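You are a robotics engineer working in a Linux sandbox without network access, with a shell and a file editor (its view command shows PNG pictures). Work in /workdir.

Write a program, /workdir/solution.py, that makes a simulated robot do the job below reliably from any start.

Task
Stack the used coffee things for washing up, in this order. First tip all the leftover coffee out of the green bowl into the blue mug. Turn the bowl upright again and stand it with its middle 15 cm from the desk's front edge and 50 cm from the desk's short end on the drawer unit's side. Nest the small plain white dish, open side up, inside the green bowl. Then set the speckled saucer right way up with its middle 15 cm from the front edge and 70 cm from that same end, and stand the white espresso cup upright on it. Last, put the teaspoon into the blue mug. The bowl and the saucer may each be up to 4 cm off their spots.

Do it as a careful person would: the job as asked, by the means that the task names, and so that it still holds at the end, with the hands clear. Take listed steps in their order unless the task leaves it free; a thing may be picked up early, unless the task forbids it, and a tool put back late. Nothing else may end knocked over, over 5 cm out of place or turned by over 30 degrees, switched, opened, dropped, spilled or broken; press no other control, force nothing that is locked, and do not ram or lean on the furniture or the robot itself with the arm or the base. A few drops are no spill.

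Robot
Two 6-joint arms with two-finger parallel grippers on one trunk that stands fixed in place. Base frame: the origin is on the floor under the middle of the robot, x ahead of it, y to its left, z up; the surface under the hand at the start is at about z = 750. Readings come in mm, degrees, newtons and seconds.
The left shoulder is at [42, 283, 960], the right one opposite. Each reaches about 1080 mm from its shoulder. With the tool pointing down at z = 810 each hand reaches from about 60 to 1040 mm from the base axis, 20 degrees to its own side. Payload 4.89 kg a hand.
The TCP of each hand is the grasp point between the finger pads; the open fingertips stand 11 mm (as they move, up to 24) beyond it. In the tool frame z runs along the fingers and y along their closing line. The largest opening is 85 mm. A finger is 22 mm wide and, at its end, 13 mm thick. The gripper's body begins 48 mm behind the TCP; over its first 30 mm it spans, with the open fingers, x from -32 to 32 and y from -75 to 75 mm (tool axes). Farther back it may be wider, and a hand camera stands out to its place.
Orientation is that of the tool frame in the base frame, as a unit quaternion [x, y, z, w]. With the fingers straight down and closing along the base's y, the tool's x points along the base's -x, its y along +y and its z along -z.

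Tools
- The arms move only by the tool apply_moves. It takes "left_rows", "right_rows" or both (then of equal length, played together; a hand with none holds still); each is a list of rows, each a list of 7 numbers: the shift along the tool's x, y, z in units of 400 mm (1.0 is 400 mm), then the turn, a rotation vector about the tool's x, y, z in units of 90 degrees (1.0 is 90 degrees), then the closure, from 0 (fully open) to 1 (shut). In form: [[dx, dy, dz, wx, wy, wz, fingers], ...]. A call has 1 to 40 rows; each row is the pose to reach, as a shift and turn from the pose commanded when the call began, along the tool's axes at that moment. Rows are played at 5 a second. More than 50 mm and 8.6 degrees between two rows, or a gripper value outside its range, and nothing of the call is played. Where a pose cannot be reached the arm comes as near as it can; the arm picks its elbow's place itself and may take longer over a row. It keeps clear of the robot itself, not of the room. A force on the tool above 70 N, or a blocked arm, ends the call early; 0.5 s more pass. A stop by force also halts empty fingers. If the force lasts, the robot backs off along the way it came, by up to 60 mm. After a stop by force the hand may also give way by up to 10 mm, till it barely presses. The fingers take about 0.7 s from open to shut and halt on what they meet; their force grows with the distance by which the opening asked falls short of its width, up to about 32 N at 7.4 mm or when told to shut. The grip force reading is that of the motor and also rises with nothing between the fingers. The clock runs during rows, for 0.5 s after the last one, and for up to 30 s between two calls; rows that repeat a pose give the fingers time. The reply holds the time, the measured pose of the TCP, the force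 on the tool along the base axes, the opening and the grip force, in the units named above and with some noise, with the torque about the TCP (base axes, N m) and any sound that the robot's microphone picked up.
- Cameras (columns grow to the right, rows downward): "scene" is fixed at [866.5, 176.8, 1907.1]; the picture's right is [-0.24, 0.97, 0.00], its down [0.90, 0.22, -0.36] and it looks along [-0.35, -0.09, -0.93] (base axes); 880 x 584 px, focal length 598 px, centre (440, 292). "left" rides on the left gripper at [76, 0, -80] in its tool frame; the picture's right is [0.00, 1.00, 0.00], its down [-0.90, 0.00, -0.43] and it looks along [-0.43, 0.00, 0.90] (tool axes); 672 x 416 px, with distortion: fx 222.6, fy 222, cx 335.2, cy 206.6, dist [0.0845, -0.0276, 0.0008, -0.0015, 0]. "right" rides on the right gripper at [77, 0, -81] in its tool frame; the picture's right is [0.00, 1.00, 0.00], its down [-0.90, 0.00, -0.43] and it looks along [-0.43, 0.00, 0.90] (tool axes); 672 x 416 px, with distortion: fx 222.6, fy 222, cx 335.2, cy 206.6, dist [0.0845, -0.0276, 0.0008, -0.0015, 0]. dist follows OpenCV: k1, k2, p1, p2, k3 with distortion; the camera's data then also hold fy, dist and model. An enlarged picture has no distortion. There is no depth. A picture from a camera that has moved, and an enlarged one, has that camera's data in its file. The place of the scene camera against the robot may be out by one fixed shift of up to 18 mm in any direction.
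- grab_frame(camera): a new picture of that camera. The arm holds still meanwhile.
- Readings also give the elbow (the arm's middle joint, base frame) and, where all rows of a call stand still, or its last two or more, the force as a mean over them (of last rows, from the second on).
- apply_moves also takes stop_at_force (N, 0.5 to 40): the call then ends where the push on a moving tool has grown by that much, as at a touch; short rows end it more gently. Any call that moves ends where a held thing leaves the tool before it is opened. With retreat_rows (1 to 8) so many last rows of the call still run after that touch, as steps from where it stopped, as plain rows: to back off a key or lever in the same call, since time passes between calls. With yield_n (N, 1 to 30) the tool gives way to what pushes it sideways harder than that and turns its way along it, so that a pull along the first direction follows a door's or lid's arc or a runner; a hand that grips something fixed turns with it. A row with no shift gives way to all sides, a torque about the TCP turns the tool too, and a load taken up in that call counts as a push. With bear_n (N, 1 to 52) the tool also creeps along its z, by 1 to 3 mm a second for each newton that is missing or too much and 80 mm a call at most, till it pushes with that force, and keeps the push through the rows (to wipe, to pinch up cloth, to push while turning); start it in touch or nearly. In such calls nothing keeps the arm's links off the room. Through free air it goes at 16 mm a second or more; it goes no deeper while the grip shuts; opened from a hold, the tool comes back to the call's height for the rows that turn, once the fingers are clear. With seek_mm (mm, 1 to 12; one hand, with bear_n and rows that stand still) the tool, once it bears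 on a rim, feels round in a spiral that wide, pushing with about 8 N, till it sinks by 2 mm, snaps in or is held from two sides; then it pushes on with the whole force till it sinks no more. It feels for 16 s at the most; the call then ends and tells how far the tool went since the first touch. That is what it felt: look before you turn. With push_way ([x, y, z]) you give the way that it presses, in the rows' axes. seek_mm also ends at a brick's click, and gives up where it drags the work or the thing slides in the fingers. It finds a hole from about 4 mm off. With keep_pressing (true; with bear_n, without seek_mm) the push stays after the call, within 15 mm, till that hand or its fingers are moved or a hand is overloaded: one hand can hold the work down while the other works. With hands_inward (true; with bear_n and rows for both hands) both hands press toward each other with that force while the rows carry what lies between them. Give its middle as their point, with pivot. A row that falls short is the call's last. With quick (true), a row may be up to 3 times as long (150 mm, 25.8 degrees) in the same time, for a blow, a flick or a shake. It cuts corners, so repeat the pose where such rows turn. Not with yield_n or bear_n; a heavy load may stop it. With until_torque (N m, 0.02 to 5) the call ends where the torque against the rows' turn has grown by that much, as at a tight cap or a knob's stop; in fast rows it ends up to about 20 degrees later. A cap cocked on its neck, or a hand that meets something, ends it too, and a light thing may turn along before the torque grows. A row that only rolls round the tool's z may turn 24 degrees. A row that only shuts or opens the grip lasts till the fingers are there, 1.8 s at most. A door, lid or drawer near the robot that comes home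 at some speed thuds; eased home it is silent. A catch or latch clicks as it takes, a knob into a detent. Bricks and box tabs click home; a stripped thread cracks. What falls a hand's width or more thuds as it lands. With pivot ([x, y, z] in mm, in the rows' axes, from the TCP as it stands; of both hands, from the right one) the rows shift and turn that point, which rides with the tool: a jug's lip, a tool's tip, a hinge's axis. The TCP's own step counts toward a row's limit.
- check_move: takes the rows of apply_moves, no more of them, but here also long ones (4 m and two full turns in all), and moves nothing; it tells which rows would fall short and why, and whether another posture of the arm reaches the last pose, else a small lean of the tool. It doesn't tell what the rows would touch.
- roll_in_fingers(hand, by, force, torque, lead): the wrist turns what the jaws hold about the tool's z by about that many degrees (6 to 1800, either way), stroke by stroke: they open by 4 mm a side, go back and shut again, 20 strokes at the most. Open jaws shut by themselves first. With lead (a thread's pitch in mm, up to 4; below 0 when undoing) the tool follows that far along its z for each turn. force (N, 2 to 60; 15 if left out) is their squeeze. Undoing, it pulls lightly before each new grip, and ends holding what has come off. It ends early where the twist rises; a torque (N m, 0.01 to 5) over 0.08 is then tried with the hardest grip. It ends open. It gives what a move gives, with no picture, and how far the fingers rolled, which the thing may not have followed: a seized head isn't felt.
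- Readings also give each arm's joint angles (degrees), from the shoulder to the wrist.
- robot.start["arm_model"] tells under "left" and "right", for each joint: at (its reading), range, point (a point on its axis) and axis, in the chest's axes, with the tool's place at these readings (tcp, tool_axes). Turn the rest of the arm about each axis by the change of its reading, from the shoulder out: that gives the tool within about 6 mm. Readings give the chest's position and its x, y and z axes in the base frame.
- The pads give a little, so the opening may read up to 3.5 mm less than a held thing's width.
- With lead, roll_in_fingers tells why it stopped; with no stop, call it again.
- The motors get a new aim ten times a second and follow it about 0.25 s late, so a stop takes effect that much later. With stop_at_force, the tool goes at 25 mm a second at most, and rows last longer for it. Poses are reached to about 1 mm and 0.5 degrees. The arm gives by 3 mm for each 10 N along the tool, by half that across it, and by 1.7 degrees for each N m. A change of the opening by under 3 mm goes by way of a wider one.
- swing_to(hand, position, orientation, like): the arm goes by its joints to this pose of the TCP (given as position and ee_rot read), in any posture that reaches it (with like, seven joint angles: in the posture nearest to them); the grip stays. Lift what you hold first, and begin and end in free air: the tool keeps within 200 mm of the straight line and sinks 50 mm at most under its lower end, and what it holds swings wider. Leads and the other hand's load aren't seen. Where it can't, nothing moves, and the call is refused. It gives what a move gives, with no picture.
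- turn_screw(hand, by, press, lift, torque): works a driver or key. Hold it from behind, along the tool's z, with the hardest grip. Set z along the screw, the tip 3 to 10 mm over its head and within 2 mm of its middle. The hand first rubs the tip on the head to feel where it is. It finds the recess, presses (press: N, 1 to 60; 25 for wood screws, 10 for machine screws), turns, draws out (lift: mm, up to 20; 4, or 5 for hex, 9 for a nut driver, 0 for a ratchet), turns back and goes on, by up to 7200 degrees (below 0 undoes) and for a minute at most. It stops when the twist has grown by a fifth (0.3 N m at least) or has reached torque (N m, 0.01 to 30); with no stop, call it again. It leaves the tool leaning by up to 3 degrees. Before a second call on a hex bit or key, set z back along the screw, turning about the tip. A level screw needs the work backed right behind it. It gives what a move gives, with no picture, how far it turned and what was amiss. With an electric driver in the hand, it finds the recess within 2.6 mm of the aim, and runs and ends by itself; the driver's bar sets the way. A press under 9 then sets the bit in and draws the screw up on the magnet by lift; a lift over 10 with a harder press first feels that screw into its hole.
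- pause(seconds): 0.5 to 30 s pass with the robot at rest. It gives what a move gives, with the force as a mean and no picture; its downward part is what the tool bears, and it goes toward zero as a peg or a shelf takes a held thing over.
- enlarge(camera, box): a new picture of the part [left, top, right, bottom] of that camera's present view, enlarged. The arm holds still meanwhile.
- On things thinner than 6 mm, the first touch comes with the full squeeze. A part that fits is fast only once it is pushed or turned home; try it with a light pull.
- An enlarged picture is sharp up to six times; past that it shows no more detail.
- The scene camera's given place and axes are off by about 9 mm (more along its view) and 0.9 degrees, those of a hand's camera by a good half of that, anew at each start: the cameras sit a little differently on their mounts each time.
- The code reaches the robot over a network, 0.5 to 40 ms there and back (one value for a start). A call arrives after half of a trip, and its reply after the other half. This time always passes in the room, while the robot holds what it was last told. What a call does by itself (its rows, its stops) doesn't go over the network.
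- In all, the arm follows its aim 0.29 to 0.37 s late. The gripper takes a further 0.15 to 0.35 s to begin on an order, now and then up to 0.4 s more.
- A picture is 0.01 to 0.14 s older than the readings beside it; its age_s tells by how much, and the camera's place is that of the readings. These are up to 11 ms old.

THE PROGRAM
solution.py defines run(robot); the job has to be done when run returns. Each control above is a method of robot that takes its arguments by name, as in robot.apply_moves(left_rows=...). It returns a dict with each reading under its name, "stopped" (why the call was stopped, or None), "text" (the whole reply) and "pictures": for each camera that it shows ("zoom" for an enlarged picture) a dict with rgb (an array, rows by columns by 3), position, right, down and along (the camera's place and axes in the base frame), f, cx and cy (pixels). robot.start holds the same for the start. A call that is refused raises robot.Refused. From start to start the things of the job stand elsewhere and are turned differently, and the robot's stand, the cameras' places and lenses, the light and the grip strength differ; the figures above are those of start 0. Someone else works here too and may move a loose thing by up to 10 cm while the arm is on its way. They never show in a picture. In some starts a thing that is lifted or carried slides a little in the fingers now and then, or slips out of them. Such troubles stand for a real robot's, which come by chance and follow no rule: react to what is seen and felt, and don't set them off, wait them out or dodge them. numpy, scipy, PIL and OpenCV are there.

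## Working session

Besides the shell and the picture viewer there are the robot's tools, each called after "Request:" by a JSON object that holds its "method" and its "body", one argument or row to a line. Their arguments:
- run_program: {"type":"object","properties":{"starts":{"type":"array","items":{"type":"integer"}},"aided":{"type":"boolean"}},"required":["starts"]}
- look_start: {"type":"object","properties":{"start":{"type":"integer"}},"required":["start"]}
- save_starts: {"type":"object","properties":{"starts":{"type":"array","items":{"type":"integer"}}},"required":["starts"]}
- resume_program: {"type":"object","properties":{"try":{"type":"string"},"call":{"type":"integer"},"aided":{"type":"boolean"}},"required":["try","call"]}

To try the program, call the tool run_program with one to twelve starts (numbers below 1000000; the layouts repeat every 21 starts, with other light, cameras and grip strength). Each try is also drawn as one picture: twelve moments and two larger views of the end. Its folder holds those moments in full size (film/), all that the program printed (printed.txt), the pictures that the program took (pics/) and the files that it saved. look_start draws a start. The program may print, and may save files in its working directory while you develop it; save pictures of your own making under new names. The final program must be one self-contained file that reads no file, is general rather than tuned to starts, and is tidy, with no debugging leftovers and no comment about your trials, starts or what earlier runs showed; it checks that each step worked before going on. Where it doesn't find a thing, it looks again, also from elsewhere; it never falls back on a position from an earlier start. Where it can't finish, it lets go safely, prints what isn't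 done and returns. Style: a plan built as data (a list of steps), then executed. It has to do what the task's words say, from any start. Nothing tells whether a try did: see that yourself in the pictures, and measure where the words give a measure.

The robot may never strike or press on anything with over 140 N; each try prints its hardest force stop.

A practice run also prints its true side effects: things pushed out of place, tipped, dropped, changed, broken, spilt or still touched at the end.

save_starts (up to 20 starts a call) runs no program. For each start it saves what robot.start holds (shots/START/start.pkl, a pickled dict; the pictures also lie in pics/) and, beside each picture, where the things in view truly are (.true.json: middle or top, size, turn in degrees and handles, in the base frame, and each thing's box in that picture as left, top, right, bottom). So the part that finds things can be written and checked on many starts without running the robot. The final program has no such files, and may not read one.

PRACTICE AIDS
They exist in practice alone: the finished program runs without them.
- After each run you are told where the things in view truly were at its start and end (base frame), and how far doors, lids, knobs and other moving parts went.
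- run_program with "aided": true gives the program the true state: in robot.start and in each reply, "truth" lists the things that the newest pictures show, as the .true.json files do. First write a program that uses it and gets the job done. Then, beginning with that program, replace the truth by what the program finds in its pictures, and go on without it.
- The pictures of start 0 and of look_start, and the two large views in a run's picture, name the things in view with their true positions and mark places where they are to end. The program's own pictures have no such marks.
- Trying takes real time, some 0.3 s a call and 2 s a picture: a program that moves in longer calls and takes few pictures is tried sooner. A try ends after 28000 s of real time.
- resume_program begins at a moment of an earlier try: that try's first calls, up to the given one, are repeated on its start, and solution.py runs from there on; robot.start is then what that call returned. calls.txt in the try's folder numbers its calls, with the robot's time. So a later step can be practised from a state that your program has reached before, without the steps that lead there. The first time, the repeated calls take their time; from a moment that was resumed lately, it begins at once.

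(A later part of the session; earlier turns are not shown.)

Request:
{"method": "run_program", "body": {
  "starts": [210,213,214,220,221,223,225,229,230,211],
  "aided": true
}}

```text
start 210: the program ran to its end; ended at 288 s after 135 calls; force stops 0; side effects: none; picture: runs/038_start210/film.png
truly, at the start (base frame, mm): slop bowl middle [588.0, 11.0, 779.0], turned 116.0 degrees; mug middle [451.0, -274.0, 797.0], turned -145.0 degrees; side desk top top [500.0, 100.0, 750.0], turned -90.0 degrees; sugar dish middle [835.0, 210.0, 765.0], turned -90.0 degrees; saucer middle [745.0, -75.0, 758.0], turned -90.0 degrees; espresso cup middle [876.0, -156.0, 778.0], turned 146.0 degrees; teaspoon middle [845.0, 69.0, 757.0], turned 37.0 degrees; tuner power button middle [597.0, -252.0, 770.0], slid to -0.0 (shut 0.0, open 2.0); chromatic tuner middle [615.0, -220.0, 758.0], turned -96.0 degrees; pick middle [709.0, -246.0, 750.0], turned -36.0 degrees
truly, at the end (base frame, mm): slop bowl middle [448.0, 153.0, 779.0], turned 116.0 degrees; mug middle [451.0, -274.0, 797.0], turned -145.0 degrees; side desk top top [500.0, 100.0, 750.0], turned -90.0 degrees; sugar dish middle [448.0, 151.0, 769.0], turned -60.0 degrees; saucer middle [447.0, -49.0, 758.0], turned -164.0 degrees; espresso cup middle [439.0, -40.0, 783.0], turned 135.0 degrees; teaspoon middle [462.0, -248.0, 818.0], turned -72.0 degrees; a tuning key middle [419.0, -649.0, 773.0], turned to -0.0 degrees (shut 0.0, open 540.0); e tuning key middle [408.0, -701.0, 773.0], turned to -0.0 degrees (shut 0.0, open 540.0); d tuning key middle [506.0, -638.0, 773.0], turned to 0.0 degrees (shut 0.0, open 540.0); g tuning key middle [519.0, -693.0, 773.0], turned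 to 0.0 degrees (shut 0.0, open 540.0)
truly, parts that move: tuner power button slides from 0 (shut) to 2 (open) mm: -0 at the start, -0 to -0 on the way, -0 at the end; a tuning key turns from 0 (shut) to 540 (open) degrees: -0 at the start, -0 to -0 on the way, -0 at the end; e tuning key turns from 0 (shut) to 540 (open) degrees: -0 at the start, -0 to -0 on the way, -0 at the end; d tuning key turns from 0 (shut) to 540 (open) degrees: 0 at the start, 0 to 0 on the way, 0 at the end; g tuning key turns from 0 (shut) to 540 (open) degrees: 0 at the start, 0 to 0 on the way, 0 at the end; bass c piano key slides from 0 (shut) to 6 (open) mm: -0 at the start, -0 to -0 on the way, -0 at the end; bass d piano key slides from 0 (shut) to 6 (open) mm: -0 at the start, -0 to -0 on the way, -0 at the end; bass e piano key slides from 0 (shut) to 6 (open) mm: -0 at the start, -0 to -0 on the way, -0 at the end
done: tip the coffee out of the green bowl into the blue mug
done: stand the green bowl 15 cm from the front edge and 50 cm from the end
done: stand the white dish in the green bowl
done: stand the saucer 15 cm from the front edge and 70 cm from the end
done: stand the espresso cup in the saucer
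done: put the teaspoon into the blue mug
done: look over the stacks once more

start 213: the program ran to its end; ended at 301 s after 142 calls; force stops 0; side effects: none; picture: runs/038_start213/film.png
truly, at the start (base frame, mm): slop bowl middle [646.0, 4.0, 779.0], turned -175.0 degrees; mug middle [436.0, -328.0, 797.0], turned -24.0 degrees; side desk top top [550.0, 100.0, 750.0], turned -90.0 degrees; sugar dish middle [956.0, 96.0, 765.0], turned -176.0 degrees; saucer middle [795.0, -75.0, 758.0], turned -90.0 degrees; espresso cup middle [910.0, -150.0, 778.0], turned -130.0 degrees; teaspoon middle [828.0, 69.0, 757.0], turned 42.0 degrees; tuner power button middle [647.0, -252.0, 770.0], slid to -0.0 (shut 0.0, open 2.0); chromatic tuner middle [665.0, -220.0, 758.0], turned -96.0 degrees
truly, at the end (base frame, mm): slop bowl middle [500.0, 149.0, 779.0], turned 140.0 degrees; mug middle [436.0, -328.0, 797.0], turned -24.0 degrees; side desk top top [550.0, 100.0, 750.0], turned -90.0 degrees; sugar dish middle [498.0, 145.0, 769.0], turned -108.0 degrees; saucer middle [502.0, -50.0, 758.0], turned -91.0 degrees; espresso cup middle [505.0, -60.0, 783.0], turned -75.0 degrees; teaspoon middle [406.0, -331.0, 819.0], turned 29.0 degrees; a tuning key middle [469.0, -649.0, 773.0], turned to -0.0 degrees (shut 0.0, open 540.0); e tuning key middle [458.0, -701.0, 773.0], turned to -0.0 degrees (shut 0.0, open 540.0); d tuning key middle [556.0, -638.0, 773.0], turned to 0.0 degrees (shut 0.0, open 540.0); g tuning key middle [569.0, -693.0, 773.0], turned to 0.0 degrees (shut 0.0, open 540.0)
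truly, parts that move: tuner power button slides from 0 (shut) to 2 (open) mm: -0 at the start, -0 to -0 on the way, -0 at the end; bass c piano key slides from 0 (shut) to 6 (open) mm: -0 at the start, -0 to -0 on the way, -0 at the end; bass d piano key slides from 0 (shut) to 6 (open) mm: -0 at the start, -0 to -0 on the way, -0 at the end; bass e piano key slides from 0 (shut) to 6 (open) mm: -0 at the start, -0 to -0 on the way, -0 at the end; top drawer unit drawer slides from 0 (shut) to 455 (open) mm: 0 at the start, 0 to 0 on the way, 0 at the end; bass c sharp piano key slides from 0 (shut) to 6 (open) mm: -0 at the start, -0 to -0 on the way, -0 at the end; a tuning key turns from 0 (shut) to 540 (open) degrees: -0 at the start, -0 to -0 on the way, -0 at the end; d tuning key turns from 0 (shut) to 540 (open) degrees: 0 at the start, 0 to 0 on the way, 0 at the end
done: tip the coffee out of the green bowl into the blue mug
done: stand the green bowl 15 cm from the front edge and 50 cm from the end
stand the white dish in the green bowl: the white dish is not where it was
done: stand the white dish in the green bowl
done: stand the saucer 15 cm from the front edge and 70 cm from the end
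done: stand the espresso cup in the saucer
done: put the teaspoon into the blue mug
done: look over the stacks once more

start 214: the program ran to its end; ended at 282 s after 133 calls; force stops 0; side effects: none; picture: runs/038_start214/film.png
truly, at the start (base frame, mm): slop bowl middle [670.0, 55.0, 779.0], turned -90.0 degrees; mug middle [490.0, -270.0, 797.0], turned -75.0 degrees; side desk top top [550.0, 100.0, 750.0], turned -90.0 degrees; sugar dish middle [885.0, 210.0, 765.0], turned -90.0 degrees; saucer middle [795.0, -75.0, 758.0], turned -90.0 degrees; espresso cup middle [910.0, -150.0, 778.0], turned -130.0 degrees; teaspoon middle [916.0, 49.0, 757.0], turned 168.0 degrees; tuner power button middle [647.0, -252.0, 770.0], slid to -0.0 (shut 0.0, open 2.0); cleaning cloth middle [728.0, 243.0, 751.0]; chromatic tuner middle [665.0, -220.0, 758.0], turned -96.0 degrees; pick middle [651.0, -115.0, 751.0], turned 112.0 degrees; pencil middle [730.0, 400.0, 754.0], turned 7.0 degrees; pick middle [685.0, -92.0, 751.0], turned 9.0 degrees; pick middle [746.0, -204.0, 750.0], turned 147.0 degrees; pick middle [759.0, -246.0, 750.0], turned -36.0 degrees
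truly, at the end (base frame, mm): slop bowl middle [499.0, 155.0, 779.0], turned -73.0 degrees; mug middle [490.0, -270.0, 797.0], turned -75.0 degrees; side desk top top [550.0, 100.0, 750.0], turned -90.0 degrees; sugar dish middle [498.0, 155.0, 769.0], turned -59.0 degrees; saucer middle [498.0, -50.0, 758.0], turned -163.0 degrees; espresso cup middle [499.0, -64.0, 783.0], turned -75.0 degrees; teaspoon middle [472.0, -268.0, 820.0], turned 44.0 degrees; a tuning key middle [469.0, -649.0, 773.0], turned to -0.0 degrees (shut 0.0, open 540.0); e tuning key middle [458.0, -701.0, 773.0], turned to -0.0 degrees (shut 0.0, open 540.0); d tuning key middle [556.0, -638.0, 773.0], turned to 0.0 degrees (shut 0.0, open 540.0); g tuning key middle [569.0, -693.0, 773.0], turned to 0.0 degrees (shut 0.0, open 540.0)
truly, parts that move: tuner power button slides from 0 (shut) to 2 (open) mm: -0 at the start, -0 to -0 on the way, -0 at the end; a tuning key turns from 0 (shut) to 540 (open) degrees: -0 at the start, -0 to -0 on the way, -0 at the end; e tuning key turns from 0 (shut) to 540 (open) degrees: -0 at the start, -0 to -0 on the way, -0 at the end; d tuning key turns from 0 (shut) to 540 (open) degrees: 0 at the start, 0 to 0 on the way, 0 at the end; g tuning key turns from 0 (shut) to 540 (open) degrees: 0 at the start, 0 to 0 on the way, 0 at the end; bass c piano key slides from 0 (shut) to 6 (open) mm: -0 at the start, -0 to -0 on the way, -0 at the end; bass d piano key slides from 0 (shut) to 6 (open) mm: -0 at the start, -0 to -0 on the way, -0 at the end; bass e piano key slides from 0 (shut) to 6 (open) mm: -0 at the start, -0 to -0 on the way, -0 at the end
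done: tip the coffee out of the green bowl into the blue mug
done: stand the green bowl 15 cm from the front edge and 50 cm from the end
done: stand the white dish in the green bowl
done: stand the saucer 15 cm from the front edge and 70 cm from the end
done: stand the espresso cup in the saucer
done: put the teaspoon into the blue mug
done: look over the stacks once more

start 220: the program ran to its end; ended at 282 s after 133 calls; force stops 0; side effects: none; picture: runs/038_start220/film.png
truly, at the start (base frame, mm): slop bowl middle [670.0, 105.0, 779.0], turned -90.0 degrees; mug middle [453.0, -155.0, 797.0], turned -69.0 degrees; side desk top top [550.0, 150.0, 750.0], turned -90.0 degrees; sugar dish middle [885.0, 260.0, 765.0], turned -90.0 degrees; saucer middle [795.0, -25.0, 758.0], turned -90.0 degrees; espresso cup middle [910.0, -100.0, 778.0], turned -130.0 degrees; teaspoon middle [889.0, 87.0, 757.0], turned -14.0 degrees; tuner power button middle [647.0, -202.0, 770.0], slid to -0.0 (shut 0.0, open 2.0); chromatic tuner middle [665.0, -170.0, 758.0], turned -96.0 degrees; pick middle [651.0, -65.0, 751.0], turned 112.0 degrees; pick middle [685.0, -42.0, 751.0], turned 9.0 degrees; pick middle [746.0, -154.0, 750.0], turned 147.0 degrees; pick middle [759.0, -196.0, 750.0], turned -36.0 degrees
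truly, at the end (base frame, mm): slop bowl middle [500.0, 201.0, 779.0], turned -106.0 degrees; mug middle [453.0, -155.0, 797.0], turned -69.0 degrees; side desk top top [550.0, 150.0, 750.0], turned -90.0 degrees; sugar dish middle [501.0, 196.0, 769.0], turned -59.0 degrees; saucer middle [499.0, 1.0, 758.0], turned -178.0 degrees; espresso cup middle [509.0, -4.0, 783.0], turned -31.0 degrees; teaspoon middle [440.0, -124.0, 818.0], turned -61.0 degrees; a tuning key middle [469.0, -599.0, 773.0], turned to -0.0 degrees (shut 0.0, open 540.0); e tuning key middle [458.0, -651.0, 773.0], turned to -0.0 degrees (shut 0.0, open 540.0); d tuning key middle [556.0, -588.0, 773.0], turned to 0.0 degrees (shut 0.0, open 540.0); g tuning key middle [569.0, -643.0, 773.0], turned to 0.0 degrees (shut 0.0, open 540.0)
truly, parts that move: tuner power button slides from 0 (shut) to 2 (open) mm: -0 at the start, -0 to -0 on the way, -0 at the end; a tuning key turns from 0 (shut) to 540 (open) degrees: -0 at the start, -0 to -0 on the way, -0 at the end; e tuning key turns from 0 (shut) to 540 (open) degrees: -0 at the start, -0 to -0 on the way, -0 at the end; d tuning key turns from 0 (shut) to 540 (open) degrees: 0 at the start, 0 to 0 on the way, 0 at the end; g tuning key turns from 0 (shut) to 540 (open) degrees: 0 at the start, 0 to 0 on the way, 0 at the end; bass c piano key slides from 0 (shut) to 6 (open) mm: -0 at the start, -0 to -0 on the way, -0 at the end; desk lamp switch slides from 0 (shut) to 2 (open) mm: -0 at the start, -0 to -0 on the way, -0 at the end
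done: tip the coffee out of the green bowl into the blue mug
done: stand the green bowl 15 cm from the front edge and 50 cm from the end
done: stand the white dish in the green bowl
done: stand the saucer 15 cm from the front edge and 70 cm from the end
done: stand the espresso cup in the saucer
done: put the teaspoon into the blue mug
done: look over the stacks once more

start 221: the program ran to its end; ended at 278 s after 134 calls; force stops 0; side effects: none; picture: runs/038_start221/film.png
truly, at the start (base frame, mm): slop bowl middle [690.0, -12.0, 779.0], turned -98.0 degrees; mug middle [725.0, -410.0, 797.0], turned 178.0 degrees; side desk top top [600.0, 50.0, 750.0], turned -90.0 degrees; sugar dish middle [935.0, 161.0, 765.0], turned -90.0 degrees; saucer middle [845.0, -125.0, 758.0], turned -90.0 degrees; espresso cup middle [960.0, -200.0, 778.0], turned -130.0 degrees; teaspoon middle [907.0, 12.0, 757.0], turned 26.0 degrees
truly, at the end (base frame, mm): slop bowl middle [549.0, 101.0, 779.0], turned 128.0 degrees; mug middle [725.0, -410.0, 797.0], turned 178.0 degrees; side desk top top [600.0, 50.0, 750.0], turned -90.0 degrees; sugar dish middle [550.0, 97.0, 769.0], turned -60.0 degrees; saucer middle [549.0, -98.0, 758.0], turned -60.0 degrees; espresso cup middle [551.0, -109.0, 783.0], turned -75.0 degrees; teaspoon middle [749.0, -395.0, 818.0], turned -104.0 degrees; a tuning key middle [519.0, -699.0, 773.0], turned to -0.0 degrees (shut 0.0, open 540.0); e tuning key middle [508.0, -751.0, 773.0], turned to -0.0 degrees (shut 0.0, open 540.0)
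truly, parts that move: tuner power button slides from 0 (shut) to 2 (open) mm: -0 at the start, -0 to -0 on the way, -0 at the end; bass c piano key slides from 0 (shut) to 6 (open) mm: -0 at the start, -0 to -0 on the way, -0 at the end; bass c sharp piano key slides from 0 (shut) to 6 (open) mm: -0 at the start, -0 to -0 on the way, -0 at the end; bass d piano key slides from 0 (shut) to 6 (open) mm: -0 at the start, -0 to -0 on the way, -0 at the end; bass e piano key slides from 0 (shut) to 6 (open) mm: -0 at the start, -0 to -0 on the way, -0 at the end; bass d sharp piano key slides from 0 (shut) to 6 (open) mm: -0 at the start, -0 to -0 on the way, -0 at the end; bass f piano key slides from 0 (shut) to 6 (open) mm: -0 at the start, -0 to -0 on the way, -0 at the end; bass f sharp piano key slides from 0 (shut) to 6 (open) mm: -0 at the start, -0 to -0 on the way, -0 at the end
done: tip the coffee out of the green bowl into the blue mug
done: stand the green bowl 15 cm from the front edge and 50 cm from the end
done: stand the white dish in the green bowl
done: stand the saucer 15 cm from the front edge and 70 cm from the end
done: stand the espresso cup in the saucer
done: put the teaspoon into the blue mug
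done: look over the stacks once more

start 223: the program ran to its end; ended at 434 s after 268 calls; force stops 0; side effects: none; picture: runs/038_start223/film.png
truly, at the start (base frame, mm): slop bowl middle [598.0, 2.0, 779.0], turned 1.0 degrees; mug middle [499.0, -280.0, 797.0], turned -94.0 degrees; side desk top top [500.0, 50.0, 750.0], turned -90.0 degrees; sugar dish middle [835.0, 160.0, 765.0], turned -90.0 degrees; saucer middle [745.0, -125.0, 758.0], turned -90.0 degrees; espresso cup middle [860.0, -200.0, 778.0], turned -130.0 degrees; teaspoon middle [826.0, 12.0, 757.0], turned 157.0 degrees; cleaning cloth middle [678.0, 193.0, 751.0]; pencil middle [680.0, 350.0, 754.0], turned 7.0 degrees
truly, at the end (base frame, mm): slop bowl middle [450.0, 102.0, 779.0], turned 14.0 degrees; mug middle [499.0, -280.0, 797.0], turned -94.0 degrees; side desk top top [500.0, 50.0, 750.0], turned -90.0 degrees; sugar dish middle [451.0, 98.0, 769.0], turned -29.0 degrees; saucer middle [448.0, -101.0, 758.0], turned -168.0 degrees; espresso cup middle [437.0, -100.0, 784.0], turned 2.0 degrees; teaspoon middle [826.0, 12.0, 757.0], turned 157.0 degrees; a tuning key middle [419.0, -699.0, 773.0], turned to -0.0 degrees (shut 0.0, open 540.0); e tuning key middle [408.0, -751.0, 773.0], turned to -0.0 degrees (shut 0.0, open 540.0); d tuning key middle [506.0, -688.0, 773.0], turned to 0.0 degrees (shut 0.0, open 540.0); g tuning key middle [519.0, -743.0, 773.0], turned to 0.0 degrees (shut 0.0, open 540.0); pencil middle [680.0, 350.0, 754.0], turned 7.0 degrees
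truly, parts that move: tuner power button slides from 0 (shut) to 2 (open) mm: -0 at the start, -0 to -0 on the way, -0 at the end; a tuning key turns from 0 (shut) to 540 (open) degrees: -0 at the start, -0 to -0 on the way, -0 at the end; e tuning key turns from 0 (shut) to 540 (open) degrees: -0 at the start, -0 to -0 on the way, -0 at the end; d tuning key turns from 0 (shut) to 540 (open) degrees: 0 at the start, 0 to 0 on the way, 0 at the end; bass c piano key slides from 0 (shut) to 6 (open) mm: -0 at the start, -0 to -0 on the way, -0 at the end; bass d piano key slides from 0 (shut) to 6 (open) mm: -0 at the start, -0 to -0 on the way, -0 at the end; bass c sharp piano key slides from 0 (shut) to 6 (open) mm: -0 at the start, -0 to -0 on the way, -0 at the end; desk lamp switch slides from 0 (shut) to 2 (open) mm: -0 at the start, -0 to -0 on the way, -0 at the end
done: tip the coffee out of the green bowl into the blue mug
done: stand the green bowl 15 cm from the front edge and 50 cm from the end
done: stand the white dish in the green bowl
stand the saucer 15 cm from the front edge and 70 cm from the end: stopped in row 3 (right hand): the held thing left the tool; the commanded pose is now the measured one
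done: stand the saucer 15 cm from the front edge and 70 cm from the end
stand the espresso cup in the saucer: the espresso cup met something on its way down
stand the espresso cup in the saucer: the espresso cup met something on its way down
stand the espresso cup in the saucer: the espresso cup met something on its way down
stand the espresso cup in the saucer: the espresso cup met something on its way down
stand the espresso cup in the saucer: the espresso cup met something on its way down
stand the espresso cup in the saucer: the espresso cup does not stay in one place
stand the espresso cup in the saucer: the espresso cup does not stay in one place
stand the espresso cup in the saucer: the espresso cup does not stay in one place
stand the espresso cup in the saucer: the espresso cup does not stay in one place
stand the espresso cup in the saucer: the espresso cup does not stay in one place
stand the espresso cup in the saucer: the espresso cup does not stay in one place
stand the espresso cup in the saucer: the fingers met something on their way to the espresso cup
NOT DONE: stand the espresso cup in the saucer
NOT DONE: put the teaspoon into the blue mug
NOT DONE: look over the stacks once more

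start 225: the program ran to its end; ended at 285 s after 133 calls; force stops 0; side effects: none; picture: runs/038_start225/film.png
truly, at the start (base frame, mm): slop bowl middle [620.0, 55.0, 779.0], turned -90.0 degrees; mug middle [425.0, -248.0, 797.0], turned -137.0 degrees; side desk top top [500.0, 100.0, 750.0], turned -90.0 degrees; sugar dish middle [835.0, 210.0, 765.0], turned -90.0 degrees; saucer middle [745.0, -75.0, 758.0], turned -90.0 degrees; espresso cup middle [860.0, -150.0, 778.0], turned -130.0 degrees; teaspoon middle [835.0, 115.0, 757.0], turned 4.0 degrees; tuner power button middle [597.0, -252.0, 770.0], slid to -0.0 (shut 0.0, open 2.0)
truly, at the end (base frame, mm): slop bowl middle [449.0, 151.0, 779.0], turned -150.0 degrees; mug middle [425.0, -248.0, 797.0], turned -137.0 degrees; side desk top top [500.0, 100.0, 750.0], turned -90.0 degrees; sugar dish middle [450.0, 151.0, 769.0], turned -60.0 degrees; saucer middle [446.0, -51.0, 758.0], turned -179.0 degrees; espresso cup middle [449.0, -56.0, 783.0], turned -60.0 degrees; teaspoon middle [423.0, -246.0, 819.0], turned 31.0 degrees; a tuning key middle [419.0, -649.0, 773.0], turned to -0.0 degrees (shut 0.0, open 540.0); e tuning key middle [408.0, -701.0, 773.0], turned to -0.0 degrees (shut 0.0, open 540.0); d tuning key middle [506.0, -638.0, 773.0], turned to 0.0 degrees (shut 0.0, open 540.0); g tuning key middle [519.0, -693.0, 773.0], turned to 0.0 degrees (shut 0.0, open 540.0)
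truly, parts that move: tuner power button slides from 0 (shut) to 2 (open) mm: -0 at the start, -0 to -0 on the way, -0 at the end; a tuning key turns from 0 (shut) to 540 (open) degrees: -0 at the start, -0 to -0 on the way, -0 at the end; e tuning key turns from 0 (shut) to 540 (open) degrees: -0 at the start, -0 to -0 on the way, -0 at the end; d tuning key turns from 0 (shut) to 540 (open) degrees: 0 at the start, 0 to 0 on the way, 0 at the end; g tuning key turns from 0 (shut) to 540 (open) degrees: 0 at the start, 0 to 0 on the way, 0 at the end; bass c piano key slides from 0 (shut) to 6 (open) mm: -0 at the start, -0 to -0 on the way, -0 at the end; bass d piano key slides from 0 (shut) to 6 (open) mm: -0 at the start, -0 to -0 on the way, -0 at the end; bass c sharp piano key slides from 0 (shut) to 6 (open) mm: -0 at the start, -0 to -0 on the way, -0 at the end
done: tip the coffee out of the green bowl into the blue mug
done: stand the green bowl 15 cm from the front edge and 50 cm from the end
done: stand the white dish in the green bowl
done: stand the saucer 15 cm from the front edge and 70 cm from the end
done: stand the espresso cup in the saucer
done: put the teaspoon into the blue mug
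done: look over the stacks once more

start 229: the program ran to its end; ended at 361 s after 181 calls; force stops 0; side effects: none; picture: runs/038_start229/film.png
truly, at the start (base frame, mm): slop bowl middle [689.0, -19.0, 779.0], turned -105.0 degrees; mug middle [509.0, -253.0, 797.0], turned 114.0 degrees; side desk top top [600.0, 50.0, 750.0], turned -90.0 degrees; sugar dish middle [935.0, 161.0, 765.0], turned -90.0 degrees; saucer middle [845.0, -125.0, 758.0], turned -90.0 degrees; espresso cup middle [960.0, -200.0, 778.0], turned -130.0 degrees; teaspoon middle [903.0, 23.0, 757.0], turned -133.0 degrees
truly, at the end (base frame, mm): slop bowl middle [548.0, 103.0, 779.0], turned -98.0 degrees; mug middle [509.0, -253.0, 797.0], turned 115.0 degrees; side desk top top [600.0, 50.0, 750.0], turned -90.0 degrees; sugar dish middle [551.0, 103.0, 769.0], turned -124.0 degrees; saucer middle [552.0, -101.0, 758.0], turned -60.0 degrees; espresso cup middle [554.0, -109.0, 783.0], turned -60.0 degrees; teaspoon middle [508.0, -253.0, 819.0], turned -64.0 degrees; a tuning key middle [519.0, -699.0, 773.0], turned to -0.0 degrees (shut 0.0, open 540.0); e tuning key middle [508.0, -751.0, 773.0], turned to -0.0 degrees (shut 0.0, open 540.0)
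truly, parts that move: tuner power button slides from 0 (shut) to 2 (open) mm: -0 at the start, -0 to -0 on the way, -0 at the end; a tuning key turns from 0 (shut) to 540 (open) degrees: -0 at the start, -0 to -0 on the way, -0 at the end; e tuning key turns from 0 (shut) to 540 (open) degrees: -0 at the start, -0 to -0 on the way, -0 at the end; d tuning key turns from 0 (shut) to 540 (open) degrees: 0 at the start, 0 to 0 on the way, 0 at the end; g tuning key turns from 0 (shut) to 540 (open) degrees: 0 at the start, 0 to 0 on the way, 0 at the end; bass c piano key slides from 0 (shut) to 6 (open) mm: -0 at the start, -0 to -0 on the way, -0 at the end; desk lamp switch slides from 0 (shut) to 2 (open) mm: -0 at the start, -0 to -0 on the way, -0 at the end; bass d piano key slides from 0 (shut) to 6 (open) mm: -0 at the start, -0 to -0 on the way, -0 at the end
done: tip the coffee out of the green bowl into the blue mug
done: stand the green bowl 15 cm from the front edge and 50 cm from the end
stand the white dish in the green bowl: the green bowl is not where it was
stand the white dish in the green bowl: the green bowl is not where it was
done: stand the green bowl 15 cm from the front edge and 50 cm from the end
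done: stand the white dish in the green bowl
done: stand the saucer 15 cm from the front edge and 70 cm from the end
done: stand the espresso cup in the saucer
done: put the teaspoon into the blue mug
done: look over the stacks once more

start 230: the program ran to its end; ended at 376 s after 253 calls; force stops 0; side effects: cup is still touched; picture: runs/038_start230/film.png
truly, at the start (base frame, mm): slop bowl middle [670.0, 55.0, 779.0], turned -90.0 degrees; mug middle [529.0, -273.0, 797.0], turned -33.0 degrees; side desk top top [550.0, 100.0, 750.0], turned -90.0 degrees; sugar dish middle [885.0, 210.0, 765.0], turned -90.0 degrees; saucer middle [795.0, -75.0, 758.0], turned -90.0 degrees; espresso cup middle [910.0, -150.0, 778.0], turned -130.0 degrees; teaspoon middle [800.0, 40.0, 757.0], turned -28.0 degrees; tuner power button middle [647.0, -252.0, 770.0], slid to -0.0 (shut 0.0, open 2.0); chromatic tuner middle [665.0, -220.0, 758.0], turned -96.0 degrees; cleaning cloth middle [728.0, 243.0, 751.0]; pick middle [651.0, -115.0, 751.0], turned 112.0 degrees; pencil middle [730.0, 400.0, 754.0], turned 7.0 degrees
truly, at the end (base frame, mm): slop bowl middle [498.0, 151.0, 779.0], turned -92.0 degrees; mug middle [529.0, -273.0, 797.0], turned -33.0 degrees; side desk top top [550.0, 100.0, 750.0], turned -90.0 degrees; sugar dish middle [499.0, 147.0, 769.0], turned -61.0 degrees; saucer middle [497.0, -51.0, 758.0], turned -92.0 degrees; espresso cup middle [677.0, 30.0, 781.0], turned -91.0 degrees; teaspoon middle [800.0, 40.0, 757.0], turned -28.0 degrees; pick middle [685.0, -92.0, 751.0], turned 9.0 degrees; pick middle [651.0, -115.0, 751.0], turned 112.0 degrees; cleaning cloth middle [728.0, 243.0, 751.0]; pick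 middle [746.0, -204.0, 750.0], turned 147.0 degrees; espresso cup middle [915.0, -50.0, 778.0], turned -160.0 degrees; chromatic tuner middle [665.0, -220.0, 758.0], turned -96.0 degrees; tuner power button middle [647.0, -252.0, 770.0], slid to -0.0 (shut 0.0, open 2.0); pick middle [759.0, -246.0, 750.0], turned -36.0 degrees; dark roast coffee capsule middle [1028.0, -22.0, 767.0], turned -90.0 degrees
truly, parts that move: tuner power button slides from 0 (shut) to 2 (open) mm: -0 at the start, -0 to -0 on the way, -0 at the end; d tuning key turns from 0 (shut) to 540 (open) degrees: 0 at the start, 0 to 0 on the way, 0 at the end; g tuning key turns from 0 (shut) to 540 (open) degrees: 0 at the start, 0 to 0 on the way, 0 at the end; bass c piano key slides from 0 (shut) to 6 (open) mm: -0 at the start, -0 to -0 on the way, -0 at the end; bass d piano key slides from 0 (shut) to 6 (open) mm: -0 at the start, -0 to -0 on the way, -0 at the end; bass e piano key slides from 0 (shut) to 6 (open) mm: -0 at the start, -0 to -0 on the way, -0 at the end; bass f piano key slides from 0 (shut) to 6 (open) mm: -0 at the start, -0 to -0 on the way, -0 at the end; bass c sharp piano key slides from 0 (shut) to 6 (open) mm: -0 at the start, -0 to -0 on the way, -0 at the end
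done: tip the coffee out of the green bowl into the blue mug
stand the green bowl 15 cm from the front edge and 50 cm from the end: stopped in row 24 (right hand): the held thing left the tool; the commanded pose is now the measured one
done: stand the green bowl 15 cm from the front edge and 50 cm from the end
done: stand the white dish in the green bowl
done: stand the saucer 15 cm from the front edge and 70 cm from the end
stand the espresso cup in the saucer: the espresso cup met something on its way down
stand the espresso cup in the saucer: the espresso cup met something on its way down
stand the espresso cup in the saucer: the espresso cup met something on its way down
stand the espresso cup in the saucer: the espresso cup met something on its way down
stand the espresso cup in the saucer: the espresso cup met something on its way down
stand the espresso cup in the saucer: the espresso cup met something on its way down
stand the espresso cup in the saucer: the espresso cup met something on its way down
stand the espresso cup in the saucer: the espresso cup met something on its way down
stand the espresso cup in the saucer: the espresso cup met something on its way down
stand the espresso cup in the saucer: the espresso cup met something on its way down
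stand the espresso cup in the saucer: the espresso cup met something on its way down
stand the espresso cup in the saucer: the espresso cup met something on its way down
stand the espresso cup in the saucer: the espresso cup met something on its way down
stand the espresso cup in the saucer: the espresso cup met something on its way down
let go: the espresso cup met something on its way down
let go: the espresso cup met something on its way down
let go: the espresso cup met something on its way down
the hands could not be brought to rest
NOT DONE: stand the espresso cup in the saucer
NOT DONE: put the teaspoon into the blue mug
NOT DONE: look over the stacks once more

start 211: the program ran to its end; ended at 279 s after 132 calls; force stops 0; side effects: none; picture: runs/038_start211/film.png
truly, at the start (base frame, mm): slop bowl middle [644.0, -42.0, 779.0], turned 165.0 degrees; mug middle [451.0, -266.0, 797.0], turned 41.0 degrees; side desk top top [550.0, 50.0, 750.0], turned -90.0 degrees; sugar dish middle [885.0, 161.0, 765.0], turned -90.0 degrees; saucer middle [795.0, -125.0, 758.0], turned -90.0 degrees; espresso cup middle [910.0, -200.0, 778.0], turned -130.0 degrees; teaspoon middle [880.0, 24.0, 757.0], turned -162.0 degrees; tuner power button middle [648.0, -302.0, 770.0], slid to -0.0 (shut 0.0, open 2.0); cleaning cloth middle [728.0, 193.0, 751.0]; chromatic tuner middle [665.0, -270.0, 758.0], turned -96.0 degrees
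truly, at the end (base frame, mm): slop bowl middle [500.0, 100.0, 779.0], turned 117.0 degrees; mug middle [451.0, -267.0, 797.0], turned 41.0 degrees; side desk top top [550.0, 50.0, 750.0], turned -90.0 degrees; sugar dish middle [499.0, 98.0, 769.0], turned -44.0 degrees; saucer middle [503.0, -107.0, 758.0], turned -77.0 degrees; espresso cup middle [509.0, -114.0, 783.0], turned -50.0 degrees; teaspoon middle [442.0, -297.0, 819.0], turned 104.0 degrees; a tuning key middle [469.0, -699.0, 773.0], turned to -0.0 degrees (shut 0.0, open 540.0); e tuning key middle [458.0, -751.0, 773.0], turned to -0.0 degrees (shut 0.0, open 540.0); d tuning key middle [556.0, -688.0, 773.0], turned to 0.0 degrees (shut 0.0, open 540.0)
truly, parts that move: tuner power button slides from 0 (shut) to 2 (open) mm: -0 at the start, -0 to -0 on the way, -0 at the end; bass c piano key slides from 0 (shut) to 6 (open) mm: -0 at the start, -0 to -0 on the way, -0 at the end; top drawer unit drawer slides from 0 (shut) to 455 (open) mm: 0 at the start, 0 to 0 on the way, 0 at the end; desk lamp switch slides from 0 (shut) to 2 (open) mm: -0 at the start, -0 to -0 on the way, -0 at the end; bass d piano key slides from 0 (shut) to 6 (open) mm: -0 at the start, -0 to -0 on the way, -0 at the end; a tuning key turns from 0 (shut) to 540 (open) degrees: -0 at the start, -0 to -0 on the way, -0 at the end; d tuning key turns from 0 (shut) to 540 (open) degrees: 0 at the start, 0 to 0 on the way, 0 at the end; e tuning key turns from 0 (shut) to 540 (open) degrees: -0 at the start, -0 to -0 on the way, -0 at the end
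done: tip the coffee out of the green bowl into the blue mug
done: stand the green bowl 15 cm from the front edge and 50 cm from the end
done: stand the white dish in the green bowl
done: stand the saucer 15 cm from the front edge and 70 cm from the end
done: stand the espresso cup in the saucer
done: put the teaspoon into the blue mug
done: look over the stacks once more
```

```bash
cd /workdir; for s in 223 230; do echo == $s; sed -n '/done: stand the saucer/,$p' runs/038_start$s/trace.txt | cut -c1-160 | head -42; done
```

```text
== 223
 209.6 >>> done: stand the saucer 15 cm from the front edge and 70 cm from the end
 209.6 grip espresso cup right # 4 spin 0 0.2s
 213.5     r apply 13 [840.0, -226.0, 898.0] w 80.5 ff 0.0 F [-0.3, 0.6, -0.4] 
 213.5 find espresso cup look 31 0.1s ([867.2, -193.1, 750.0], -130) err [-0.5, -2.2] yaw 0 tilt 0
 217.4     r apply 11 [854.0, -210.0, 831.0] w 80.5 ff 0.0 F [0.0, -0.1, 0.7] 
 217.4 place espresso cup look 32 filled/seen [1.0, 1.0]
 217.4 find espresso cup look 32 0.0s ([867.5, -193.1, 750.0], -130) err [-0.3, -2.2] yaw 0 tilt 0
 220.2     r apply 7 [866.0, -192.0, 795.0] w 80.5 ff 0.1 F [0.9, -0.7, 0.5] 
 222.3     r apply 1 [865.0, -192.0, 795.0] w 60.0 ff 34.2 F [0.2, -0.8, 3.2] 
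 224.0     r apply 5 [866.0, -192.0, 819.0] w 60.0 ff 34.8 F [-0.2, 0.0, -0.6] 
 224.0 hold espresso cup look 33 off [-0.8, 1.7, -1.7] tilt 0.2 err [-0.1, -1.7, 0.2] tilt 0.3 true 0
 229.8     r apply 23 [605.0, -191.0, 901.0] w 60.0 ff 34.5 F [-0.5, -0.2, -1.0] 
 229.8 find saucer look 34 0.0s ([448.5, -101.2, 750.0], 30) err [0.5, -0.2] yaw -162 tilt 0
 232.9     r apply 10 [450.0, -104.0, 831.0] w 60.0 ff 35.0 F [0.3, 0.0, 0.2] 
 232.9 hold espresso cup look 35 off [1.6, 1.6, -0.2] tilt 6.4 err [11.2, 1.9, 20.8] tilt 6.5 true 15
 232.9 place saucer look 35 filled/seen [1.0, 0.38]
 232.9 find saucer look 35 0.0s ([448.0, -100.1, 750.0], 30) err [0.0, 0.9] yaw -162 tilt 0
 234.8     r apply 5 [442.0, -102.0, 831.0] w 60.0 ff 34.8 F [0.3, -0.6, -1.7] 
 236.4     r apply 7 [441.0, -102.0, 819.0] w 60.0 ff 34.7 F [-0.1, -0.4, 1.1] stopped in row 4 (right hand): the force on the tool changed by as much as was as
 237.9     r apply 4 [442.0, -103.0, 831.0] w 60.0 ff 34.9 F [0.1, 0.2, -1.2] 
 237.9 >>> stand the espresso cup in the saucer: the espresso cup met something on its way down
 239.4     r pause 0 [442.0, -103.0, 830.0] w 60.0 ff 35.5 F [-0.2, 0.6, -1.2] 
 239.4 hold espresso cup look 36 off [1.2, 1.4, -1.3] tilt 6.6 err [8.2, 1.7, 19.3] tilt 0.4 true 9
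 242.5     r apply 10 [584.0, -173.0, 900.0] w 60.0 ff 34.7 F [0.4, 0.0, -1.0] 
 242.5 find saucer look 37 0.0s ([448.8, -101.4, 750.0], 30) err [0.8, -0.4] yaw -162 tilt 0
 245.6     r apply 10 [442.0, -103.0, 832.0] w 60.0 ff 34.8 F [-0.4, 0.5, -1.1] 
 245.6 hold espresso cup look 38 off [0.3, 1.7, -2.0] tilt 7.3 err [7.8, 1.9, 18.7] tilt 0.7 true 8
 245.6 place saucer look 38 filled/seen [1.0, 0.38]
 245.6 find saucer look 38 0.0s ([447.8, -100.4, 750.0], 30) err [-0.2, 0.6] yaw -162 tilt 0
 246.7     r apply 1 [443.0, -102.0, 833.0] w 60.0 ff 34.4 F [-0.3, 0.1, -0.5] 
 248.3     r apply 7 [444.0, -102.0, 819.0] w 60.0 ff 34.5 F [-0.7, 0.2, 1.2] stopped in row 4 (right hand): the force on the tool changed by as much as was ask
 249.8     r apply 4 [444.0, -102.0, 832.0] w 60.0 ff 35.0 F [-1.0, -0.2, -1.0] 
 249.8 >>> stand the espresso cup in the saucer: the espresso cup met something on its way down
 251.3     r pause 0 [444.0, -102.0, 831.0] w 60.0 ff 35.1 F [0.6, 0.4, -0.3] 
 251.3 hold espresso cup look 39 off [2.0, 1.6, -2.4] tilt 6.2 err [8.7, 1.8, 18.4] tilt 1.2 true 7
 254.4     r apply 10 [582.0, -175.0, 900.0] w 60.0 ff 34.5 F [-0.7, 0.2, -0.9] 
 254.4 find saucer look 40 0.0s ([448.9, -101.3, 750.0], 30) err [0.9, -0.3] yaw -162 tilt 0
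 257.6     r apply 10 [443.0, -102.0, 834.0] w 60.0 ff 34.6 F [-0.2, 0.0, -0.6] 
 257.6 hold espresso cup look 41 off [4.4, 0.7, -2.6] tilt 3.5 err [9.9, 1.4, 18.3] tilt 2.5 true 9
 257.6 place saucer look 41 filled/seen [1.0, 0.38]
 257.6 find saucer look 41 0.0s ([448.0, -100.5, 750.0], 30) err [-0.0, 0.5] yaw -162 tilt 0
 258.7     r apply 1 [442.0, -102.0, 834.0] w 60.0 ff 34.5 F [0.2, 0.4, -1.3] 
== 230
 218.0 >>> done: stand the saucer 15 cm from the front edge and 70 cm from the end
 218.0 grip espresso cup right # 3 spin 180 0.2s
 222.1     r apply 14 [891.0, -179.0, 901.0] w 80.1 ff 0.0 F [-0.2, -0.3, 0.4] 
 222.1 find espresso cup look 31 0.0s ([916.6, -142.4, 750.0], -130) err [-1.1, -1.6] yaw 0 tilt 0
 226.2     r apply 11 [901.0, -159.0, 829.0] w 80.1 ff 0.0 F [0.2, 0.4, 0.0] 
 226.2 place espresso cup look 32 filled/seen [1.0, 0.73]
 226.2 find espresso cup look 32 0.0s ([921.1, -140.0, 750.0], -130) err [3.4, 0.8] yaw 0 tilt 0
 228.9     r apply 7 [916.0, -143.0, 794.0] w 80.1 ff 0.0 F [0.2, -0.7, 0.0] 
 231.0     r apply 1 [916.0, -143.0, 794.0] w 59.9 ff 27.2 F [-0.4, -0.1, 0.0] 
 232.7     r apply 5 [916.0, -142.0, 816.0] w 59.9 ff 26.2 F [0.2, 0.5, -1.0] 
 232.7 hold espresso cup look 33 off [0.7, 0.3, -0.1] tilt 0.2 err [-1.4, -0.8, -0.1] tilt 0.0 true 0
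 238.1     r apply 21 [496.0, -47.0, 899.0] w 60.5 ff 26.5 F [-0.5, 0.1, -1.3] 
 238.1 find saucer look 34 0.1s ([496.0, -50.3, 750.0], 135) err [-1.0, 0.7] yaw -133 tilt 0
 240.2     r apply 5 [497.0, -53.0, 831.0] w 60.5 ff 26.6 F [-0.6, -0.4, -1.0] 
 240.2 hold espresso cup look 35 off [0.7, 0.3, -0.1] tilt 0.2 err [0.9, -11.8, 28.8] tilt 0.0 true 21
 240.2 place saucer look 35 filled/seen [1.0, 0.78]
 240.2 find saucer look 35 0.0s ([496.1, -51.2, 750.0], 135) err [-0.9, -0.2] yaw -133 tilt 0
 241.3     r apply 1 [497.0, -50.0, 832.0] w 60.5 ff 26.8 F [-0.7, 1.1, -1.1] 
 242.5     r apply 7 [497.0, -51.0, 827.0] w 60.5 ff 26.6 F [0.3, 0.6, 0.6] stopped in row 3 (right hand): the force on the tool changed by as much as was asked
 243.4     r apply 1 [497.0, -51.0, 831.0] w 60.5 ff 26.5 F [-0.1, 0.7, -0.5] 
 243.4 >>> stand the espresso cup in the saucer: the espresso cup met something on its way down
 245.0     r pause 0 [497.0, -51.0, 831.0] w 60.5 ff 26.9 F [-0.4, 0.8, -1.2] 
 245.0 hold espresso cup look 36 off [0.7, 0.3, -0.1] tilt 0.2 err [1.3, -12.4, 28.6] tilt 0.1 true 21
 246.8     r apply 4 [486.0, -11.0, 844.0] w 60.5 ff 26.9 F [-0.1, 0.8, -1.2] 
 246.8 find saucer look 37 0.0s ([495.9, -49.8, 750.0], 135) err [-1.1, 1.2] yaw -133 tilt 0
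 248.6     r apply 4 [497.0, -52.0, 830.0] w 60.5 ff 27.1 F [-0.1, -0.4, -0.6] 
 248.6 hold espresso cup look 38 off [0.7, 0.3, -0.1] tilt 0.2 err [0.9, -12.0, 27.7] tilt 0.1 true 21
 248.6 place saucer look 38 filled/seen [1.0, 0.78]
 248.6 find saucer look 38 0.0s ([496.1, -51.2, 750.0], 135) err [-0.9, -0.2] yaw -133 tilt 0
 249.7     r apply 1 [496.0, -50.0, 831.0] w 60.5 ff 26.5 F [-0.3, -0.3, -0.6] 
 251.0     r apply 7 [496.0, -49.0, 827.0] w 60.5 ff 26.3 F [-0.5, 0.5, 1.0] stopped in row 3 (right hand): the force on the tool changed by as much as was aske
 252.0     r apply 1 [496.0, -51.0, 830.0] w 60.5 ff 26.5 F [0.1, 0.3, -2.2] 
 252.0 >>> stand the espresso cup in the saucer: the espresso cup met something on its way down
 253.5     r pause 0 [497.0, -50.0, 831.0] w 60.5 ff 26.4 F [1.0, 0.8, -0.4] 
 253.5 hold espresso cup look 39 off [0.7, 0.3, -0.1] tilt 0.2 err [1.3, -12.4, 28.2] tilt 0.2 true 21
 255.3     r apply 4 [485.0, -12.0, 843.0] w 60.5 ff 26.9 F [-0.2, 0.2, -0.9] 
 255.3 find saucer look 40 0.0s ([495.9, -49.9, 750.0], 135) err [-1.1, 1.1] yaw -133 tilt 0
 257.1     r apply 4 [497.0, -49.0, 832.0] w 60.5 ff 27.2 F [0.4, 0.2, -1.2] 
 257.1 hold espresso cup look 41 off [0.7, 0.3, -0.1] tilt 0.2 err [1.4, -11.6, 28.5] tilt 0.2 true 21
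 257.1 place saucer look 41 filled/seen [1.0, 0.78]
 257.1 find saucer look 41 0.0s ([496.3, -51.4, 750.0], 135) err [-0.7, -0.4] yaw -133 tilt 0
 258.2     r apply 1 [496.0, -51.0, 831.0] w 60.5 ff 26.6 F [-0.6, 1.5, -1.7] 
```

```bash
cd /workdir && sed -n '/done: stand the saucer/,$p' runs/038_start223/trace.txt | grep -v "apply" | cut -c1-150 | sed -n '30,75p'; grep -h "hold espresso" runs/038*/trace.txt | cut -c1-130 | awk '{print $6,$8,$9,$10,$12,$(NF-2),$NF}' | tr '\n' ';' | cut -c1-2500
```

```text
 269.6 place saucer look 44 filled/seen [1.0, 0.35]
 269.6 find saucer look 44 0.0s ([448.2, -100.3, 750.0], 30) err [0.2, 0.7] yaw -162 tilt 0
 273.9 >>> stand the espresso cup in the saucer: the espresso cup met something on its way down
 275.4     r pause 0 [441.0, -101.0, 834.0] w 60.0 ff 35.1 F [-0.2, 0.7, -0.2] 
 275.4 hold espresso cup look 45 off [3.8, 1.1, -5.4] tilt 4.2 err [10.9, 1.7, 15.3] tilt 0.2 true 10
 278.5 find saucer look 46 0.1s ([448.8, -100.9, 750.0], 30) err [0.8, 0.1] yaw -162 tilt 0
 281.7 hold espresso cup look 47 off [4.6, 1.1, -5.3] tilt 3.4 err [11.2, 0.6, 15.8] tilt 0.7 true 11
 281.7 place saucer look 47 filled/seen [1.0, 0.35]
 281.7 find saucer look 47 0.0s ([448.0, -100.5, 750.0], 30) err [0.0, 0.5] yaw -162 tilt 0
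 286.0 >>> stand the espresso cup in the saucer: the espresso cup met something on its way down
 287.5     r pause 0 [441.0, -102.0, 836.0] w 60.0 ff 34.3 F [-0.3, 0.4, -0.7] 
 287.5 hold espresso cup look 48 off [3.6, 1.1, -7.5] tilt 4.3 err [11.1, 1.7, 13.2] tilt 1.3 true 12
 290.6 find saucer look 49 0.1s ([448.9, -101.2, 750.0], 30) err [0.9, -0.2] yaw -162 tilt 0
 293.8 hold espresso cup look 50 off [4.5, 0.9, -7.0] tilt 6.2 err [10.8, 0.5, 10.2] tilt 1.9 true 12
 293.8 place saucer look 50 filled/seen [1.0, 0.35]
 293.8 find saucer look 50 0.0s ([448.0, -100.5, 750.0], 30) err [-0.0, 0.5] yaw -162 tilt 0
 296.9 lowered espresso cup 10.4
 304.7 find espresso cup look 51 0.3s None 
 304.7 find espresso cup look 51 0.0s ([434.1, -102.5, 750.0], -45) err [2.1, -1.5] yaw -45 tilt 0
 304.7 grip espresso cup right # 0 spin 45 0.6s
 307.9 find espresso cup look 52 0.2s None 
 309.3 find espresso cup look 53 0.1s ([434.1, -102.9, 750.0], 70) err [2.1, -1.9] yaw 70 tilt 0
 309.3 grip espresso cup right # 0 spin -45 0.6s
 312.1 find espresso cup look 54 0.2s None 
 313.4 find espresso cup look 55 0.0s ([433.4, -102.7, 750.0], -35) err [1.4, -1.7] yaw -35 tilt 0
 313.4 grip espresso cup right # 0 spin 45 0.5s
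 315.8 find espresso cup look 56 0.2s None 
 317.2 find espresso cup look 57 0.0s ([434.5, -103.0, 750.0], 95) err [2.5, -2.0] yaw 95 tilt 0
 317.2 grip espresso cup right # 0 spin -45 0.5s
 320.0 find espresso cup look 58 0.2s None 
 321.4 find espresso cup look 59 0.0s ([432.1, -102.6, 750.0], -40) err [0.1, -1.6] yaw -40 tilt 0
 321.4 >>> stand the espresso cup in the saucer: the espresso cup does not stay in one place
 323.1 grip espresso cup right # 0 spin 45 0.5s
 325.9 find espresso cup look 60 0.2s None 
 327.5 find espresso cup look 61 0.0s ([434.3, -103.0, 750.0], 90) err [2.3, -2.0] yaw 90 tilt 0
 327.5 grip espresso cup right # 0 spin -45 0.6s
 330.8 find espresso cup look 62 0.2s None 
 332.5 find espresso cup look 63 0.1s ([432.6, -102.7, 750.0], -45) err [0.6, -1.7] yaw -45 tilt 0
 332.5 grip espresso cup right # 0 spin 45 0.5s
 335.8 find espresso cup look 64 0.2s None 
 337.1 find espresso cup look 65 0.1s ([435.0, -103.6, 750.0], 70) err [3.0, -2.6] yaw 70 tilt 0
 337.1 grip espresso cup right # 0 spin -45 0.5s
 339.8 find espresso cup look 66 0.2s None 
 341.2 find espresso cup look 67 0.1s ([433.9, -102.6, 750.0], -40) err [1.9, -1.6] yaw -40 tilt 0
 341.2 >>> stand the espresso cup in the saucer: the espresso cup does not stay in one place
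 342.9 grip espresso cup right # 0 spin 45 0.5s
29 [-1.6, 0.1, -0.7] 0.7 0.7 0;31 [-1.4, 0.6, -0.9] 1.0 0.6 1;28 [-0.8, 0.8, 1.1] 0.2 0.0 0;30 [-1.2, 0.9, 1.9] 1.5 1.2 0;31 [-0.5, 0.5, 0.1] 0.1 0.0 0;33 [-0.5, 0.5, 0.1] 0.1 0.3 0;28 [-0.3, -1.5, 0.1] 0.3 0.1 0;30 [-0.3, -1.5, 0.1] 0.3 0.0 0;28 [0.3, 1.0, 0.2] 0.1 0.1 1;30 [0.8, 1.3, 1.3] 2.1 2.0 1;28 [0.2, 0.1, -0.1] 0.3 0.0 0;30 [0.2, 0.1, -0.1] 0.3 0.3 0;33 [-0.8, 1.7, -1.7] 0.2 0.3 0;35 [1.6, 1.6, -0.2] 6.4 6.5 15;36 [1.2, 1.4, -1.3] 6.6 0.4 9;38 [0.3, 1.7, -2.0] 7.3 0.7 8;39 [2.0, 1.6, -2.4] 6.2 1.2 7;41 [4.4, 0.7, -2.6] 3.5 2.5 9;42 [4.0, 0.9, -3.8] 4.0 0.7 11;44 [3.6, 1.1, -5.4] 4.4 0.5 10;45 [3.8, 1.1, -5.4] 4.2 0.2 10;47 [4.6, 1.1, -5.3] 3.4 0.7 11;48 [3.6, 1.1, -7.5] 4.3 1.3 12;50 [4.5, 0.9, -7.0] 6.2 1.9 12;28 [1.4, 0.7, -0.9] 0.1 0.0 0;30 [1.4, 0.7, -0.9] 0.1 0.1 3;43 [0.1, -0.7, 0.1] 0.2 0.0 0;45 [0.1, -0.7, 0.1] 0.2 0.1 3;33 [0.7, 0.3, -0.1] 0.2 0.0 0;35 [0.7, 0.3, -0.1] 0.2 0.0 21;36 [0.7, 0.3, -0.1] 0.2 0.1 21;38 [0.7, 0.3, -0.1] 0.2 0.1 21;39 [0.7, 0.3, -0.1] 0.2 0.2 21;41 [0.7, 0.3, -0.1] 0.2 0.2 21;42 [0.7, 0.3, -0.1] 0.2 0.3 21;44 [0.7, 0.3, -0.1] 0.2 0.3 21;45 [0.7, 0.3, -0.1] 0.2 0.3 21;47 [0.7, 0.3, -0.1] 0.2 0.4 20;48 [0.7, 0.3, -0.1] 0.2 0.1 21;50 [0.7, 0.3, -0.1] 0.2 0.3 21;51 [0.7, 0.3, -0.1] 0.2 0.3 21;53 [0.7, 0.3, -0.1] 0.2 0.4 19;54 [0.7, 0.3, -0.1] 0.2 0.2 20;56 [0.7, 0.3, -0.1] 0.2 0.3 19;57 [0.7, 0.3, -0.1] 0.2 0.4 20;59 [0.7, 0.3, -0.1] 0.2 0.3 19;60 [0.7, 0.3, -0.1] 0.2 0.3 20;62 [0.7, 0.3, -0.1] 0.2 0.1 19;63 [0.7, 0.3, -0.1] 0.2 0.2 19;65 [0.7, 0.3, -0.1] 0.2 0.4 19;66 [0.7, 0.3, -0.1] 0.2 0.3 19;68 [0.7, 0.3, -0.1] 0.2 0.2 19;69 [0.7, 0.3, -0.1] 0.2 0.2 19;71 [0.7, 0.3, -0.1] 0.2 0.1 19;72 [0.7, 0.3, -0.1] 0.2 0.3 19;74 [0.7, 0.3, -0.1] 0.2 0.2 19;75 [0.7, 0.3, -0.1] 0.2 0.3 19;76 [0.7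, 0.3, -0.1] 0.2 0.1 18;77 [0.7, 0.3, -0.1] 0.2 0.1 18;78 [0.7, 0.3, -0.1] 0.2 0.3 18;
```

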